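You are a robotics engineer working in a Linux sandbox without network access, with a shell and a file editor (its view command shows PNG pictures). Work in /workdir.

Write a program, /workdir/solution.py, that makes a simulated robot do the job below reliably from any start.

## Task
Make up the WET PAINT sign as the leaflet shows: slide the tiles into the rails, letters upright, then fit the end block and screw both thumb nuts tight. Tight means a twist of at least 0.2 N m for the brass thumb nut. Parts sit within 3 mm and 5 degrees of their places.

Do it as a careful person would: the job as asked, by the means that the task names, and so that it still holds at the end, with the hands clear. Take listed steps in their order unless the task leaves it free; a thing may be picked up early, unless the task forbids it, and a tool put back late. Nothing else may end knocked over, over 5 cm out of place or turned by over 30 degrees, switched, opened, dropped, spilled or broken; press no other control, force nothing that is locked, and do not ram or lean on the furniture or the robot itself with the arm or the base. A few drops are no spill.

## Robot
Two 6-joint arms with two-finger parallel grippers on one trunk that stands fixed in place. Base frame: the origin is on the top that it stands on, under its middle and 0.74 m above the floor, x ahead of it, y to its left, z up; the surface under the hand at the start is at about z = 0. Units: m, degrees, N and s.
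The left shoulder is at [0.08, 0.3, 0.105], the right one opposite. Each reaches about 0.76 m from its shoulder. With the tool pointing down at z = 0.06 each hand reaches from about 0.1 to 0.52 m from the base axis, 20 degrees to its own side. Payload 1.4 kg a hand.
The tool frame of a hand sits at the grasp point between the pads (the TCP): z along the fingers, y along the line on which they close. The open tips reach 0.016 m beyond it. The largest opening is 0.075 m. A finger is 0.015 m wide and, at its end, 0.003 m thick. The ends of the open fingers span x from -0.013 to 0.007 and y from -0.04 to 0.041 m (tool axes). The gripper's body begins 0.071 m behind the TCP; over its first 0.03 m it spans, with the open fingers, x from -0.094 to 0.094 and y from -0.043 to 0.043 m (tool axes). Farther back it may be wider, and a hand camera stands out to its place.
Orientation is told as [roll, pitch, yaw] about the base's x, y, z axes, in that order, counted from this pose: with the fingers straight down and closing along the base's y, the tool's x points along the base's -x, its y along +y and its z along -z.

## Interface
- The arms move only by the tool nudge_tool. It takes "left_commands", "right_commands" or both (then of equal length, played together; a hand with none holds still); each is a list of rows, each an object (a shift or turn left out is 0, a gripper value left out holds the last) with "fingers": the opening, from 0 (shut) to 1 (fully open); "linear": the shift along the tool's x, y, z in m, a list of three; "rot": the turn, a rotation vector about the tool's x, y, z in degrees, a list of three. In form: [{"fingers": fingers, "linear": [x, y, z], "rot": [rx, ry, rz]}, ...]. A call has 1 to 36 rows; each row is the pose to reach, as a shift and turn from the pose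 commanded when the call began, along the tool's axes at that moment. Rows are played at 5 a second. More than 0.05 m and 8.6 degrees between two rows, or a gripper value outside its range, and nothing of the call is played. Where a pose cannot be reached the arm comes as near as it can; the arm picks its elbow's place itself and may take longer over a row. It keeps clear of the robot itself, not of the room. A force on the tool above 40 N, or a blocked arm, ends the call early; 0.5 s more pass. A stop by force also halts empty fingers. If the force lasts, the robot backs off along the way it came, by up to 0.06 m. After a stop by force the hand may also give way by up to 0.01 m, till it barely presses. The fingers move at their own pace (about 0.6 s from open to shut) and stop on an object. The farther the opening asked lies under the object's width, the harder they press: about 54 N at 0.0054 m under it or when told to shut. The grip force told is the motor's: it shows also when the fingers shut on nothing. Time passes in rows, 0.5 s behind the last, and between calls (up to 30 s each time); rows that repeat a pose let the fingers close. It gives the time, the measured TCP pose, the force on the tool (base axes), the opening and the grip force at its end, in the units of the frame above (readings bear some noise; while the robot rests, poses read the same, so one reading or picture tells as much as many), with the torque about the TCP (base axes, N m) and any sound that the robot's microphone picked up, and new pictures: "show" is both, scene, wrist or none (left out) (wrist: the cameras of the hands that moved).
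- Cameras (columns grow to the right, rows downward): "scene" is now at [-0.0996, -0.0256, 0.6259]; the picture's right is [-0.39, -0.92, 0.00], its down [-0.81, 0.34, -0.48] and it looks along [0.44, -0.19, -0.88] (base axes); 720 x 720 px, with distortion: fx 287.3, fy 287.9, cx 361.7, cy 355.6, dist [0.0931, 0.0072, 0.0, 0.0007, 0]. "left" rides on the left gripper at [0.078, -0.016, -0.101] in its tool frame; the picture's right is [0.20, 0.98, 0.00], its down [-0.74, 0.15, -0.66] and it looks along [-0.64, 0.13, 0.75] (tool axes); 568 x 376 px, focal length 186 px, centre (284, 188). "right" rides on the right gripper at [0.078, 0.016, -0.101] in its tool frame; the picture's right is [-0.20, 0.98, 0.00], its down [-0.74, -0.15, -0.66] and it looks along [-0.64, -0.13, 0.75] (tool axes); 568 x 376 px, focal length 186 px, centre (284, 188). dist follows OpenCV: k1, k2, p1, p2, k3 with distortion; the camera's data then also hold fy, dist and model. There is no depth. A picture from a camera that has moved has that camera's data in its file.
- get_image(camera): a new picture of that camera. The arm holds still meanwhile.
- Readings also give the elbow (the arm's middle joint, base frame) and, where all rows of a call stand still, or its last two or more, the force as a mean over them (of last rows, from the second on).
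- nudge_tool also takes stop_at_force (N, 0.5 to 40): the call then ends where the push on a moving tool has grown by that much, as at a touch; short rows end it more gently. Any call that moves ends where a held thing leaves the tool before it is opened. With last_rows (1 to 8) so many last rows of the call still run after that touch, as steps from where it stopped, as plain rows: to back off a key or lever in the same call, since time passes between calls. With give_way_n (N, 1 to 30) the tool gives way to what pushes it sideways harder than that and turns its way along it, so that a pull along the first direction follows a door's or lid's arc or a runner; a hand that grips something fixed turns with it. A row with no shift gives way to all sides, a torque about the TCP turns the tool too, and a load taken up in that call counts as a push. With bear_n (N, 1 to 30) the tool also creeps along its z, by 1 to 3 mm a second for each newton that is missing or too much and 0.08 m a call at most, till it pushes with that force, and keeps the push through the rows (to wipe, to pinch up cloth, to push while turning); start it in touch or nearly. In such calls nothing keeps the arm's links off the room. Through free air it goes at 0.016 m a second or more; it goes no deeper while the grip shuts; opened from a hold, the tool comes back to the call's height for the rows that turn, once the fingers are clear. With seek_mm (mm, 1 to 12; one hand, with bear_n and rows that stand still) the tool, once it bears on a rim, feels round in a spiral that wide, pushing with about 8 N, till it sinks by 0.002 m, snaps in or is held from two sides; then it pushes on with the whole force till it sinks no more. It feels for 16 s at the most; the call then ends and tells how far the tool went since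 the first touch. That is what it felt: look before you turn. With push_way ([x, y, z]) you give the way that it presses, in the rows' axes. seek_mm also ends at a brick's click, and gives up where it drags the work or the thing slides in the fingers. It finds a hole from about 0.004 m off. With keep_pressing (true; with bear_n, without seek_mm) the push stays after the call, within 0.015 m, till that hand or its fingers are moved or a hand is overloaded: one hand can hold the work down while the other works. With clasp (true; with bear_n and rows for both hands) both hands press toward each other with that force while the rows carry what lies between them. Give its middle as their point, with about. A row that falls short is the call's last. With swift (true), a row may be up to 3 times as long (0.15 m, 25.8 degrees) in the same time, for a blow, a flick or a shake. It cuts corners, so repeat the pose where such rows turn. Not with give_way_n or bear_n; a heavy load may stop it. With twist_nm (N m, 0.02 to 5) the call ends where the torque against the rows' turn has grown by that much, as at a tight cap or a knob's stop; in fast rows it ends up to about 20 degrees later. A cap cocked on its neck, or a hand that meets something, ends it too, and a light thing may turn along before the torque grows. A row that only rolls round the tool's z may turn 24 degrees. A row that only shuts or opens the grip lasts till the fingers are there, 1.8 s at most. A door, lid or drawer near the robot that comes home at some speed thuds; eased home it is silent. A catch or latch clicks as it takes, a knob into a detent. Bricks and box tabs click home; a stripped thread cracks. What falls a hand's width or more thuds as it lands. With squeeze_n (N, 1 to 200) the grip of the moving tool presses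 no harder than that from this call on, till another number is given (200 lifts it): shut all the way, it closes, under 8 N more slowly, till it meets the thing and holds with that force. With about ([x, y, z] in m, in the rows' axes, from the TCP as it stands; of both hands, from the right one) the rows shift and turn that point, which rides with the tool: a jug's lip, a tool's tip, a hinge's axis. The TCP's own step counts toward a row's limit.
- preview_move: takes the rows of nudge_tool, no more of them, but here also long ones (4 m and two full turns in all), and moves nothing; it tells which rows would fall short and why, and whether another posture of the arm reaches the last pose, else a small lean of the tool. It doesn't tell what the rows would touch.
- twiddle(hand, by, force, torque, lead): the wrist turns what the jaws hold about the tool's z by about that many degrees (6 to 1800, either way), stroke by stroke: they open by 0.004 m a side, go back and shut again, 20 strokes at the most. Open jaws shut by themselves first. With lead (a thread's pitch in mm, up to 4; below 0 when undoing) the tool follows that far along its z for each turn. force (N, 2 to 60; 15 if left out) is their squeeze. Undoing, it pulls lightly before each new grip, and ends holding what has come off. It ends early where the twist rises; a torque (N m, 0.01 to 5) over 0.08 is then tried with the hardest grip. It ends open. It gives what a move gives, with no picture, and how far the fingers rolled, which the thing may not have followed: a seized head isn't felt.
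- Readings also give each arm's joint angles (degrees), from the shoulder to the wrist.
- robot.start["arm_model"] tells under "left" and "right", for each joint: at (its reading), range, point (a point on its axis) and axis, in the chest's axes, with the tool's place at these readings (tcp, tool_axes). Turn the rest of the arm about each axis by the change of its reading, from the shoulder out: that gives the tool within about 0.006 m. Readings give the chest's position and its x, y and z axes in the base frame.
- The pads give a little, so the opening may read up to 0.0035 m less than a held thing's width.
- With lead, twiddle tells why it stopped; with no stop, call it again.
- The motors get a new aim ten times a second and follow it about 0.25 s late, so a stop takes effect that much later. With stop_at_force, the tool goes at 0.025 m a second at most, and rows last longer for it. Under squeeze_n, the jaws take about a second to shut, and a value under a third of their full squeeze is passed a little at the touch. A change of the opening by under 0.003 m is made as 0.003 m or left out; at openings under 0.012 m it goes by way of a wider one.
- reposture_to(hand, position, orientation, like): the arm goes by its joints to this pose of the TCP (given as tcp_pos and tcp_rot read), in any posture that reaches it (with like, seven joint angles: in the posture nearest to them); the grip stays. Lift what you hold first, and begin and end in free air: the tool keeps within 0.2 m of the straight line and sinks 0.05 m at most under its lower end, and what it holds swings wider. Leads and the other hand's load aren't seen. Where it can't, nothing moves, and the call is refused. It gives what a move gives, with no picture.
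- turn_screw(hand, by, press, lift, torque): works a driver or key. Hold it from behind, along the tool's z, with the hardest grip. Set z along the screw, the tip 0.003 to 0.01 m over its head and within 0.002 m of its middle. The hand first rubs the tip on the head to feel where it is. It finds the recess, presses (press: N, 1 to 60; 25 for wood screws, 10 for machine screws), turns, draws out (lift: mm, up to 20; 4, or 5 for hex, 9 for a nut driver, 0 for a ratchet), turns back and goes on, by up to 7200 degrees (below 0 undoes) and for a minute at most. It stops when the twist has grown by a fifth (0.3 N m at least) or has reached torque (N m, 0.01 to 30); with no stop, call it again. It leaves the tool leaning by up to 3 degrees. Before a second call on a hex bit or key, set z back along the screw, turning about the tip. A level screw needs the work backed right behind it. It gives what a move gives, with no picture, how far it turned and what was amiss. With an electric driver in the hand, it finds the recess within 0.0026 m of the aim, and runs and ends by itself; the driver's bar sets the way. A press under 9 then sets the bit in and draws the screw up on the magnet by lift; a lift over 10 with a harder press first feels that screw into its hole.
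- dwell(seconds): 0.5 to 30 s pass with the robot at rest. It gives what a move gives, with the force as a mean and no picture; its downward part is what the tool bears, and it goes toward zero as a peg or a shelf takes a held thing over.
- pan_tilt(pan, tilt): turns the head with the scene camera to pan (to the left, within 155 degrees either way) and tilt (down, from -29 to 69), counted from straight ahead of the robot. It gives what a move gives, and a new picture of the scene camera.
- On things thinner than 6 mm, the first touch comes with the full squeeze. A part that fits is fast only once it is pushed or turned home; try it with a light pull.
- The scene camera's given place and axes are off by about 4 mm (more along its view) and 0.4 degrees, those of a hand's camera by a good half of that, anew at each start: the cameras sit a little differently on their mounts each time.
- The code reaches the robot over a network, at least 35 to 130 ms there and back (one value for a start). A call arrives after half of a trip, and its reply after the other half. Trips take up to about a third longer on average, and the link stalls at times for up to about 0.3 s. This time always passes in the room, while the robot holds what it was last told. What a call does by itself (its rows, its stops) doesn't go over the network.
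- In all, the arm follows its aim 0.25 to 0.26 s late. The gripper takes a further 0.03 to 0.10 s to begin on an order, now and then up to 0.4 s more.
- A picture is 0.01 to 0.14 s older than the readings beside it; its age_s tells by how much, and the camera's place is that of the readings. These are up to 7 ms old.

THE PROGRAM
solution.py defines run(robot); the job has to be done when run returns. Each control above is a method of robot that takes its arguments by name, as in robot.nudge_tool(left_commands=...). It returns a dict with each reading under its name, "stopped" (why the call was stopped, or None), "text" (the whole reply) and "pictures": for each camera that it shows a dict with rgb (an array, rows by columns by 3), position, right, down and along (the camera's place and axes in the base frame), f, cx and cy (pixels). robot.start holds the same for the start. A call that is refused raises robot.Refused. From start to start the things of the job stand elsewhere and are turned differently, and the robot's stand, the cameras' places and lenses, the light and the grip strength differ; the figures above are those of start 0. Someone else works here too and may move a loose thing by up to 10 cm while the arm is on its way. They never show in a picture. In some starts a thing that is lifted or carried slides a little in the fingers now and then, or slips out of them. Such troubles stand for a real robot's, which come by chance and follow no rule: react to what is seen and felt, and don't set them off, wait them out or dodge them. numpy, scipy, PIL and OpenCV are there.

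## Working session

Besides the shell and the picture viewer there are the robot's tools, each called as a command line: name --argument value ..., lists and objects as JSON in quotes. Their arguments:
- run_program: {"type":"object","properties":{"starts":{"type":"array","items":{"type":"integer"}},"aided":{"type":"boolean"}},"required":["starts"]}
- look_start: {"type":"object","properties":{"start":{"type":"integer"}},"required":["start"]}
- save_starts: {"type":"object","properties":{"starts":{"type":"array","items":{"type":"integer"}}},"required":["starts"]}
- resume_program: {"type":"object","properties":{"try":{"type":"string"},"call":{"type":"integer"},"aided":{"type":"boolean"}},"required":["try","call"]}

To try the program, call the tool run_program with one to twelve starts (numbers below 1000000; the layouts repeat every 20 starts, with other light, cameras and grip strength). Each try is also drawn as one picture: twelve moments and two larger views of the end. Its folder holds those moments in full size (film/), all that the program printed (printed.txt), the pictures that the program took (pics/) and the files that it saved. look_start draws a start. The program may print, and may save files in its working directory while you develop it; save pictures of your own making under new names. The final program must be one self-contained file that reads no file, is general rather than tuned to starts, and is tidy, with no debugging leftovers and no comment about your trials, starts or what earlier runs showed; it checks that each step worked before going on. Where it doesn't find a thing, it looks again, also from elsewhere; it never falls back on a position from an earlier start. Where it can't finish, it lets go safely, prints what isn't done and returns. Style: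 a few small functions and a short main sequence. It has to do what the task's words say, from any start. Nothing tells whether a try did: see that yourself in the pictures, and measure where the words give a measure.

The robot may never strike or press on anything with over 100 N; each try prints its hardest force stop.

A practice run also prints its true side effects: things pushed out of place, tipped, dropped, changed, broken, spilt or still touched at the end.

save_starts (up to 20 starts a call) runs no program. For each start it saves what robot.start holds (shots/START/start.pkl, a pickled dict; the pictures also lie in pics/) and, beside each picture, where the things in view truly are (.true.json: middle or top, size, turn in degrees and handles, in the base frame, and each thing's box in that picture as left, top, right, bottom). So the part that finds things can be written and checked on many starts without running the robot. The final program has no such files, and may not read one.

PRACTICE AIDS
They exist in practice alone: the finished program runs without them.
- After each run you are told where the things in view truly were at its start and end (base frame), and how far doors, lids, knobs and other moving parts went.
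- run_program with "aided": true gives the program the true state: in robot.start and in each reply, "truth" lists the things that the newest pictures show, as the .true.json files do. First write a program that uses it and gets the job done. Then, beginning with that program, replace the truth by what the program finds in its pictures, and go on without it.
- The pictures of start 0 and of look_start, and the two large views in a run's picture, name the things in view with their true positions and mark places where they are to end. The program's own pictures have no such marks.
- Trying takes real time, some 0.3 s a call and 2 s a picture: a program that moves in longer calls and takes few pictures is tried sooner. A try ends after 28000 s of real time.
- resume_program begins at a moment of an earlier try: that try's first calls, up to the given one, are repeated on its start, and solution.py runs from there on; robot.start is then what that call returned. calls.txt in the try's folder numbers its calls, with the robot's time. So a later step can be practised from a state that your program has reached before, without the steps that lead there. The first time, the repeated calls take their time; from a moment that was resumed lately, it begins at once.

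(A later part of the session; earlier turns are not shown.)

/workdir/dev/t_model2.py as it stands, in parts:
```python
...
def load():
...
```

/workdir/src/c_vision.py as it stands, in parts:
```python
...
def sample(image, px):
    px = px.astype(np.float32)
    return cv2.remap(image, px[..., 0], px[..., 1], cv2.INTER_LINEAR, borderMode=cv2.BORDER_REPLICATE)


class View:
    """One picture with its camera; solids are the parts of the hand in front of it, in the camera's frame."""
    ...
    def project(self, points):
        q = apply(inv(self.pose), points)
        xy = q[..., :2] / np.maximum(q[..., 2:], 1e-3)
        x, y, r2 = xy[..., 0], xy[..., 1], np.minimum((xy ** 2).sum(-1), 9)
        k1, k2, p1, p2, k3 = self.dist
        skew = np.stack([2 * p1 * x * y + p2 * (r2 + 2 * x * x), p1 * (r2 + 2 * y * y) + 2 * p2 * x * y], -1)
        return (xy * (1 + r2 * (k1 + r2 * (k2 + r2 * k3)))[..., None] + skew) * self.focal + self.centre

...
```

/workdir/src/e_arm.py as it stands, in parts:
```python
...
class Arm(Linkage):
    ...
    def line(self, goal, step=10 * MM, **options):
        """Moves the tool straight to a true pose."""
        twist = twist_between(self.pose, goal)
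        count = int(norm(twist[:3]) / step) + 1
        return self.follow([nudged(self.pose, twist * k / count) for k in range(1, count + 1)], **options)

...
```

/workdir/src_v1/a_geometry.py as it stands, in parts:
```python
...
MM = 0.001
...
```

```bash
cd /workdir && cat src/z_debug.py src/z_exp.py; ls dev tmp runs; cat dev/lib.py; cat tmp/s.sh; cat tmp/o.py
```

```text
# ---- development only
import pickle, traceback, time as _time
np.set_printoptions(precision=1,suppress=True,linewidth=220)
_N=[0]; _T=[0,None]; _OUT=[]
def fmt(t): return np.r_[t[:3]*1000,np.degrees(t[3:])]
def overlay(view,things,scenery,sc=2):
    im=cv2.resize(view.rgb[:,:,::-1].astype(np.uint8),None,fx=sc,fy=sc,interpolation=cv2.INTER_CUBIC)
    for t in things:
        idx,tg,n,st=view.edges(t,scenery,2); px=view.project(apply(t.pose,t.shape.points[idx])); off=((tg-px)*n).sum(1)
        for p,o,s in zip(px,off,st):
            x,y=((p+.5)*sc-.5).round().astype(int); im[y:y+2,x:x+2]=(0,255,0) if abs(o)<1.2 and s>.15 else (255,0,255)
    return im
class _Robot:
    def __init__(s,r): s._r=r; s.start=r.start; s.Refused=r.Refused; s.calls=0
    def __getattr__(s,name):
        def call(**k):
            r=getattr(s._r,name)(**k); s.calls+=1; _T[0]=r.get('time',_T[0]); _T[1]=r.get('truth',_T[1]); _T[2:]=[s.calls]
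            if name=='nudge_tool' and (r['stopped'] or 'out of reach' in r['text']): print('   !! call',s.calls,[l[:260] for l in r['text'].split('\n') if 'stopped' in l or 'out of reach' in l])
            if 'twist_nm' in k: print('   stroke twist',r['left_wrist_torque' if 'left_commands' in k else 'right_wrist_torque'][2])
            snd=[l for l in r['text'].split('\n') if 'sound' in l or 'heard' in l or 'thud' in l or 'crack' in l]
            if snd: print('   !! sound',s.calls,snd)
            return r
        return call
_view=Arm.view
def _v(self):
    self.last_view=_view(self); return self.last_view
Arm.view=_v
_look=Hands.look
def _l(self,arm,wanted=None):
    p0=arm.pose; g0=arm.grip; _N[0]+=1; ok='FAIL'
    try:
        r=_look(self,arm,wanted); ok=''; return r
    finally:
        v=arm.last_view; near=[t for t in self.bench.things if t is not arm.held]
        sup=[(t,v.support([t],near)) for t in near]
        im=overlay(v,near,near); h=''
        if arm.held:
            v.solids=v.solids[:3]; h=' held %s %.2f'%(fmt(twist_between(inv(g0),inv(arm.grip))),v.support([arm.held],near+[arm.held]) or 0)
            im2=overlay(v,[arm.held],near+[arm.held]); m=(im2[...,1]==255)&(im2[...,0]==0)|(im2[...,1]==0)&(im2[...,0]==255); im[m]=im2[m]
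        print(' L%d c%d %s %s%s'%(_N[0],_T[2],arm.hand[0],ok,fmt(twist_between(p0,arm.pose))),' '.join('%s%s:%.2f'%('>'*(t is wanted),t.kind,s) for t,s in sup if (t is wanted or 0<s<.55 and t.kind!='tray'))+h+''.join(' @%s'%np.array(self.bench.place_of(t)) for t in [arm.held]+self.bench.loose+self.bench.fitted[-1:] if t and (t.kind in('nut','block') or t is wanted) and abs(self.bench.place_of(t)[0]-120)<45 and abs(self.bench.place_of(t)[1])<80))
        cv2.imwrite('o%03d.jpg'%_N[0],im,[1,80])
Hands.look=_l
_pm=plan_move
def plan_move(arms,things,part,places,chance):
    c=_T[2]; arm,grip,goal=_pm(arms,things,part,places,chance)
    print(' plan',part.kind,(part.pose[:3,3]*1000).round(),arm.hand,'turn %.0f lean %.0f'%(yaw_of(grip@DOWN),tilt_of(grip@DOWN)),goal if np.ndim(goal)==0 else 'relay %s %.0f'%((goal[:2,3]*1000).round(),yaw_of(goal)),'calls',_T[2]-c)
    return arm,grip,goal
_ps=Hands.persist
def _p(self,name,step,*a):
    print('==',name,'t=%.0f call %s'%(_T[0],_T[2:]))
    r=_ps(self,name,step,*a)
    return r
Hands.persist=_p
_sv=Bench.survey
def _s(self,view):
    _N[0]+=1
    try: _sv(self,view)
    finally:
        print(' S%d'%_N[0],' '.join('%s%s:%.2f'%(t.kind,(t.pose[:3,3]*1000).round().astype(int).tolist() if t.kind in('board','nut','block') or t.doubt[2]>MM else '',view.support([t],self.things) or 0) for t in self.things))
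        cv2.imwrite('o%03d.jpg'%_N[0],overlay(view,self.things,self.things)[240:1000],[1,85])
Bench.survey=_s
_pst=SignMaker.plan_strokes
def _pp(self,y):
    arm,grip,arc=_pst(self,y); print(' strokes',arm.hand,'lean %.0f'%tilt_of(grip@DOWN),arc[[0,-1]]); return arm,grip,arc
SignMaker.plan_strokes=_pp
_wr=SignMaker.wring
def _w(self,arm):
    m=_wr(self,arm); print('  wring %.2f'%m); return m
SignMaker.wring=_w
_st=Arm.settle
def _se(self,goal,within,tries=8):
    c=_T[2]; m=_st(self,goal,within,tries)
    if (abs(m)>within).any(): print('   settle left',fmt(m),_T[2]-c)
    return m
Arm.settle=_se
_run=run
def run(robot):
    with open('out.txt','w') as f, contextlib.redirect_stdout(f):
        t0=_time.time(); _T[2:]=[0]
        try: _run(_Robot(robot))
        except Exception: traceback.print_exc(file=f)
        print('END t=%.0f calls %d real %.0f'%(_T[0],_T[2],_time.time()-t0))


# ---- development only: arm model data
import pickle, traceback
def run(robot):
    log=[]; calls=[]
    class R:
        start=robot.start; Refused=robot.Refused
        def __getattr__(s,name):
            def call(**k):
                r=getattr(robot,name)(**k)
                if name=='nudge_tool': calls.append((k,{a:b for a,b in r.items() if a not in('pictures','truth')}))
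                return r
            return call
    m=SignMaker(R()); rng=np.random.default_rng(1)
    try:
        pic=None
        for arm in m.arms: arm.park()
        pic=robot.pan_tilt(pan=0,tilt=62); m.bench.survey(View(pic['pictures']['scene']))
        things0=[(t.kind,t.pose.copy()) for t in m.bench.things]
        for arm in m.arms:
            n=0
            while n<26:
                t=m.bench.things[rng.integers(len(m.bench.things))] if n%2 else m.bench.board
                p=apply(t.pose,t.foot(0.9))[rng.integers(9)]
                T=frame((p[0],p[1],rng.uniform(.065,.1)),rng.uniform(-180,180),rng.normal(0,8),rng.normal(0,8))@DOWN
                if p[0]>.45 or not np.isfinite(arm.strain(T)) or arm.strain(T)>6: continue
                try:
                    if not arm.can([T]): continue
                    arm.travel(T,opening=.05); steps=[(arm.aim,arm.read)]
                    if n%3==0:
                        G=nudged(T,np.r_[rng.normal(0,.002,2),-.008,0,0,0]); arm.line(G); steps.append((arm.aim,arm.read))
                        for k in range(4): arm.settle(G,spread(.2,.2,.1,.1),1); steps.append((arm.aim,arm.read))
                except Trouble as e:
                    print(e); n+=1; continue
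                p=robot.get_image(camera=arm.hand)['pictures'][arm.hand]
                p['rgb']=cv2.imencode('.png',p['rgb'])[1]
                log.append(dict(hand=arm.hand,pic=p,read=arm.read,joints=arm.joints,opening=arm.opening,steps=steps,reply=calls[-1][1])); n+=1
            arm.park()
    except Exception: traceback.print_exc()
    pickle.dump(dict(start={k:v for k,v in robot.start.items() if k!='pictures'},scene=pic,things=things0,log=log,calls=calls),open('exp.pkl','wb'))
dev:
D.pkl
D2.pkl
armfit.py
ba.py
d.txt
data.py
fric.py
fric2.py
geom.py
kin.py
lib.py
rect.py
t1.py
t_cam.py
t_col.py
t_find.py
t_finger.py
t_ik.py
t_leaf.py
t_model.py
t_model2.py
t_rim.py
vis.py

runs:
002_start1
003_start3
004_start10
004_start13
005_start4
006_start4
007_start13
008_start13
009_start13
010_start13
011_start13
012_start2
013_start22
013_start23
013_start27
013_start29
013_start36
013_start37
014_start25
014_start31
015_start33
016_start42
016_start43
016_start45
016_start49
017_start42
017_start43
017_start49

tmp:
cams.py
crop.py
l.png
lay.py
m0.png
m1.png
mont.py
o.py
pnp.py
s.sh
sil.py
tab.py
v.png
v.py
import sys,pickle,glob,time,json
exec(''.join(open('/workdir/src/'+f).read() for f in ('a_geometry.py','b_parts.py','c_vision.py','d_find.py','e_arm.py')))
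np.set_printoptions(precision=1,suppress=True,linewidth=200)
def fmt(t): return np.r_[t[:3]*1000,np.degrees(t[3:])]
def kind(n): return 'board' if 'board' in n else 'tray' if 'tray' in n else 'block' if n=='end block' else 'nut' if 'nut' in n else ('*' if 'diamond' in n else n.split()[1].upper()) if 'tile' in n else None
def true_things(truth):
    out={}
    for x in truth:
        k=kind(x['name'])
        if k: t=Thing(k,frame((*x['centre'][:2],x['foot_top_z'][0]),x['yaw'])); t.doubt=level(.4,.3); out[k,tuple(x['centre'])]=t
    return list(out.values())
#!/bin/bash
# short log: everything but the plain looks
for r in "$@"; do for d in runs/$r*; do echo "#### $d"; grep -vE '^ L[0-9]+ c[0-9]+ . \[[^]]*\] (>[A-Za-z*]+:[01]\.[0-9]+)?( held \[[^]]*\] [01]\.[0-9]+)?( @\[[^]]*\])*$' $d/out.txt | grep -vE '^ plan .* (0|relay.*) calls [0-9]$|^== tile|stroke twist' | cut -c1-200; done; done
import cv2,sys,numpy as np,glob
run=glob.glob(f'/workdir/runs/{sys.argv[1]}*')[0]; sc=float(sys.argv[2]); nc=int(sys.argv[3]); ims=[]; crop=None
for a in sys.argv[4:]:
    if ',' in a: crop=[int(v)*2 for v in a.split(',')]; continue
    im=cv2.imread(sorted(glob.glob(f'{run}/o{int(a):02d}.*')+glob.glob(f'{run}/o{int(a):03d}.*'))[0])
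    if crop: im=im[crop[1]:crop[1]+crop[3],crop[0]:crop[0]+crop[2]]
    im=cv2.resize(im,None,fx=sc,fy=sc,interpolation=cv2.INTER_AREA if sc<1 else cv2.INTER_NEAREST); cv2.putText(im,a,(5,22),0,0.7,(0,255,255),2); ims.append(im)
while len(ims)%nc: ims.append(ims[0]*0)
cv2.imwrite('/workdir/tmp/v.png',np.vstack([np.hstack(ims[k:k+nc]) for k in range(0,len(ims),nc)]))
```

```bash
cd /workdir && cat dev/t_cam.py dev/t_model2.py dev/t_finger.py
```

```text
exec(open('/workdir/dev/lib.py').read())
for d in sorted(glob.glob('/workdir/runs/017*')):
    E=pickle.load(open(d+'/exp.pkl','rb'))
    truth=E['start']['truth']+E['scene']['truth']+[x for e in E['log'] for x in e['pic'].get('truth',[])]
    n=int(d[-2:])%20
    for f in glob.glob(f'/workdir/shots/{n}/pics/*.true.json'): truth+=json.load(open(f))['things']
    things=true_things(truth); P0={t:t.pose for t in things}; print(d,len(things)); out=[]
    L={h:Linkage(E['start'],h) for h in('left','right')}
    for e in E['log']:
        a=L[e['hand']]; p=dict(e['pic']); p['rgb']=cv2.imdecode(p['rgb'],1); v=View(p); mount=inv(e['read'])@v.pose
        v.solids=hand_solids(inv(mount),e['opening']); best=None
        near=[t for t in things if norm(t.pose[:2,3]-v.pose[:2,3])<.25+t.shape.size.max()/2]
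        for eff in range(3):
            for t in things: t.pose=P0[t]
            v.pose=(a.truly(e['joints']) if eff<2 else e['read'])@mount
            if eff: line_up(v,near,near,10)
            cov=fit(v,spread(15,15,4,4),near,near,(12,8,5,3,2,2)); s=v.support(near,near)
            if best is None or s>best[0]: best=(s,v.pose,cov[:6,:6])
            if s>.75: break
        s,pose,cov=best; T=pose@inv(mount)
        if s>.6: 
            a.learn(e['joints'],T,cov); out.append(dict(e,pic=None,true=T,cov=cov,mount=mount,cam=pose,sup=s))
        print(e['hand'][0],'%.2f'%s,end=' ')
    print(); pickle.dump((E['start'],out),open(d+'/cams.pkl','wb'))
exec(open('/workdir/dev/t_model.py').read().split("groups=")[0])
groups={'off':6,'mount':6,'flex':6,'gain':6,'back':6,'base':6,'shift':3,'sin':12,'poff':6,'tool':3}
def model(a,e,p):
    q=e['joints']; dq=p['off']+p['flex']*e['tau']+p['gain']*(q-e['q0'])+p['back']*e['dir']+p['sin'][:6]*np.sin(q)+p['sin'][6:]*np.cos(q)
    T=a.forward(q+dq)[0]; T[:3,3]+=p['shift']+e['J'][:3]@p['poff']+T[:3,:3]@p['tool']
    if p['base'].any(): T=nudged(frame((*a.base,0)),p['base'])@inv(frame((*a.base,0)))@T
    return T@e['mount']@nudged(np.eye(4),p['mount'])
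def solve(a,es,use):
    def unp(x):
        p={k:np.zeros(n) for k,n in groups.items()}; i=0
        for k in use: p[k]=x[i:i+groups[k]]; i+=groups[k]
        return p
    def res(x): p=unp(x); return np.concatenate([e['W']@twist_between(model(a,e,p),e['cam']) for e in es])
    x=np.zeros(sum(groups[k] for k in use)); w=1
    for it in range(4):
        r=res(x)
        if it<2: J=np.array([(res(x+1e-5*d)-r)/1e-5 for d in np.eye(len(x))]).T
        w=np.ones(len(r)) if it<1 else 1/(1+(r/3)**2)
        x=x-np.linalg.solve(J.T@(J*w[:,None])+np.eye(len(x))/.05**2,J.T@(w*r)+x/.05**2)
    p=unp(x); err=np.array([fmt(twist_between(model(a,e,p)@inv(e['mount']),e['true'])) for e in es])
    return p,np.sqrt((res(x)**2).mean()),err
def load():
  for d in sorted(glob.glob('/workdir/runs/017*')):
    start,out=pickle.load(open(d+'/cams.pkl','rb'))
    for h in('left','right'):
        a=Linkage(start,h); es=[e for e in out if e['hand']==h and e['sup']>.7]; q0=np.mean([e['joints'] for e in es],0)
        for e in es:
            e['tau']=torque(a,e['joints']); e['q0']=q0; e['lag']=a.inverse(e['steps'][-1][0])-e['joints']; e['dir']=np.tanh(e['lag']/.002); e['J']=a.forward(e['joints'])[1]
            e['W']=np.linalg.cholesky(inv(e['cov']+np.diag(spread(.7,.7,.15,.15)**2))).T
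        yield d[-2:]+h[0],a,es
if __name__=='__main__':
  for n,a,es in load():
        print(n,len(es))
        for use in [u.split('+') for u in sys.argv[1:]]:
            p,chi,err=solve(a,es,use); k=use[-1]
            print('  %-22s chi %.2f'%('+'.join(use),chi),np.sqrt((err**2).mean(0)),'off',np.degrees(p['off']).round(1),k,fmt(p[k]) if k in('mount','base') else p[k]*1000 if k in('shift','tool') else np.degrees(p[k]))
exec(open('/workdir/dev/lib.py').read())
from scipy.optimize import least_squares
from scipy.sparse import lil_matrix
pics=[]
for n in range(20):
    r=pickle.load(open(f'/workdir/shots/{n}/start.pkl','rb'))
    for h in('left','right'):
        ro,pi,ya=r[h+'_tcp_rot']; read=frame(r[h+'_tcp_pos'],ya,pi,ro)@DOWN; v=View(r['pictures'][h]); v.pose=inv(read)@v.pose; v.op=r[h+'_grip_width']; v.n=n; v.h=h
        v.grey=cv2.GaussianBlur(v.rgb.mean(2),(0,0),.6); pics.append(v)
print(pics[0].pose*1000,pics[1].pose*1000,sep='\n')
Z=np.array([15.5,8,-4,-22,-45.]); zs=np.r_[np.arange(15,0,-1.),np.arange(0,-45,-2.)]
def curves(m,op):
    xi,xo,yo=m.reshape(3,-1); f=lambda a:np.interp(-zs,-Z,a); out=[]
    for s in(-1,1):
        out+=[np.c_[f(xi),s*(op/2/MM+0*zs),zs]*MM,np.c_[f(xo),s*(op/2/MM+f(yo)),zs]*MM]
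    return np.array(out)
def proj(v,t,P): return v.project(apply(nudged(np.eye(4),t),P.reshape(-1,3))).reshape(*P.shape[:-1],2)
m=np.array([[-2,-7,-11,-15,-20],[1,3,6,10,16],[2,3,6,13,21]],float).ravel(); tw=np.zeros((40,6))
for reach in(10,6,4,3,2):
    obs=[]
    for v,t in zip(pics,tw):
        px=proj(v,t,curves(m,v.op)); d=np.gradient(px,axis=1); n=np.dstack([-d[...,1],d[...,0]]); n/=norm(n,axis=2,keepdims=True)
        other=px[[1,0,3,2]]; n*=np.sign(((px-other)*n).sum(2).mean(1))[:,None,None]
        px,n=px.reshape(-1,2),n.reshape(-1,2); s=np.arange(-reach-1,reach+1.01,.25); g=sample(v.grey,px[:,None]+s[None,:,None]*n[:,None]); dg=g[:,4:]-g[:,:-4]; s=s[2:-2]
        b=(dg*np.exp(-.4*(s/reach)**2))[:,1:-1].argmax(1)+1; R=np.arange(len(b)); a_,b_,c_=dg[R,b-1],dg[R,b],dg[R,b+1]
        off=s[b]+.25*np.clip(.5*(a_-c_)/np.minimum(a_-2*b_+c_,-1e-6),-1,1); obs.append((px+off[:,None]*n,n,np.clip(b_/12-.3,0,1)))
    sd=np.r_[2.5e-3,2.5e-3,3e-3,np.radians([.25]*3)]
    def res(x):
        mm,T=x[:15],x[15:].reshape(40,6)*sd
        return np.concatenate([np.r_[((proj(v,t,curves(mm,v.op)).reshape(-1,2)-o[0])*o[1]).sum(1)*o[2]/.7,t/sd] for v,t,o in zip(pics,T,obs)]+[(mm-m)/20])
    N=4*len(zs)+6; S=lil_matrix((40*N+15,255)); S[:,:15]=1
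    for k in range(40): S[k*N:(k+1)*N,15+6*k:21+6*k]=1
    x=np.r_[m,(tw/sd).ravel()]
    for it in range(3):
        r=res(x); J=np.zeros((len(r),255))
        for k in range(15): J[:,k]=(res(x+1e-3*np.eye(255)[k])-r)/1e-3
        for k in range(6):
            d=np.zeros(255); d[15+k::6]=1e-3; dr=(res(x+d)-r)/1e-3
            for i in range(40): J[i*N:(i+1)*N,15+6*i+k]=dr[i*N:(i+1)*N]
        w=1/(1+(r/(reach/3))**2)**2; w[np.concatenate([np.arange(i*N+N-6,i*N+N) for i in range(40)])]=1
        x=x-np.linalg.solve(J.T@(J*w[:,None]),J.T@(w*r))
    m,tw=x[:15],x[15:].reshape(40,6)*sd; print(reach,np.median(abs(r))*.7,m.reshape(3,-1))
print('mean',fmt(tw.mean(0)),'sd',fmt(tw.std(0)),'left',fmt(tw[::2].mean(0)),'right',fmt(tw[1::2].mean(0)))
print((tw[:,:3]*1000).T)
ims=[]
for v,t in list(zip(pics,tw))[4:8]:
    im=cv2.resize((255*(v.rgb[140:300,170:400,::-1]/255.)**.7).astype(np.uint8),None,fx=3,fy=3,interpolation=cv2.INTER_CUBIC)
    for p in proj(v,t,curves(m,v.op)).reshape(-1,2): cv2.circle(im,tuple(((p-(170,140)+.5)*3-.5).round().astype(int).tolist()),1,(0,255,0),-1)
    ims.append(im)
cv2.imwrite('/workdir/tmp/v.png',np.vstack([np.hstack(ims[:2]),np.hstack(ims[2:])]))
```

```bash
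cd /workdir && cat > tmp/chart.py <<'E'
exec(open('/workdir/dev/lib.py').read())
E=pickle.load(open('/workdir/runs/017_start49/exp.pkl','rb'))
v=View(E['scene']['pictures']['scene'])
ys=np.arange(500,-500,-1.); xs=np.arange(560,-80,-1.)
Y,X=np.meshgrid(ys,xs); g=np.dstack([X,Y,0*X+10])*MM
im=sample(v.rgb,v.project(g))[...,::-1].astype(np.uint8).copy()
for x in range(0,501,100): cv2.line(im,(0,560-x),(999,560-x),(0,255,255),1); cv2.putText(im,str(x),(2,556-x),0,.4,(0,255,255))
for y in range(-400,401,100): cv2.line(im,(500-y,0),(500-y,639),(0,255,255),1); cv2.putText(im,str(y),(502-y,12),0,.4,(0,255,255))
cv2.imwrite('/workdir/tmp/v.png',im)
print(E['log'][0]['reply'].keys()); print(E['log'][0]['reply']['text'])
E
python3 tmp/chart.py
```

```text
dict_keys(['stopped', 'text', 'time', 'left_tcp_pos', 'left_tcp_rot', 'left_contact_force', 'left_wrist_torque', 'left_grip_width', 'left_grip_force', 'left_joint angles', 'left_elbow', 'right_tcp_pos', 'right_tcp_rot', 'right_contact_force', 'right_wrist_torque', 'right_grip_width', 'right_grip_force', 'right_joint angles', 'right_elbow', "left joints allow a turn about the tool's z of", 'chest position', 'chest axes', 'head pan, tilt'])
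time: 32.2
left_tcp_pos: [0.1274, 0.0489, 0.0835]
left_tcp_rot: [-1.3, -6.0, 13.8]
left_contact_force: [-0.1, 0.8, -0.5]
left_wrist_torque: [-0.02, 0.03, 0.0]
left_grip_width: 0.0501
left_grip_force: 0.0
left_joint angles: [69.1, -2.8, 0.0, 116.0, 64.8, 95.7, 82.6]
left_elbow: [0.0619, 0.2939, 0.3691]
right_tcp_pos: [0.0143, -0.5631, 0.1605]
right_tcp_rot: [0.0, -0.5, -99.9]
right_contact_force: [0.5, 1.1, -1.5]
right_wrist_torque: [-0.03, 0.05, 0.01]
right_grip_width: 0.075
right_grip_force: 0.1
right_joint angles: [-99.9, 8.5, 0.0, 87.3, 83.7, 90.0, 0.0]
right_elbow: [0.05, -0.3581, 0.366]
left joints allow a turn about the tool's z of: [210.0, -30.0]
chest position: [-0.0001, 0.0, 0.105]
chest axes: [[1.0, 0.0, 0.0], [0.0, 1.0, 0.0], [0.0, 0.0, 1.0]]
head pan, tilt: [0.0, 62.0]
```

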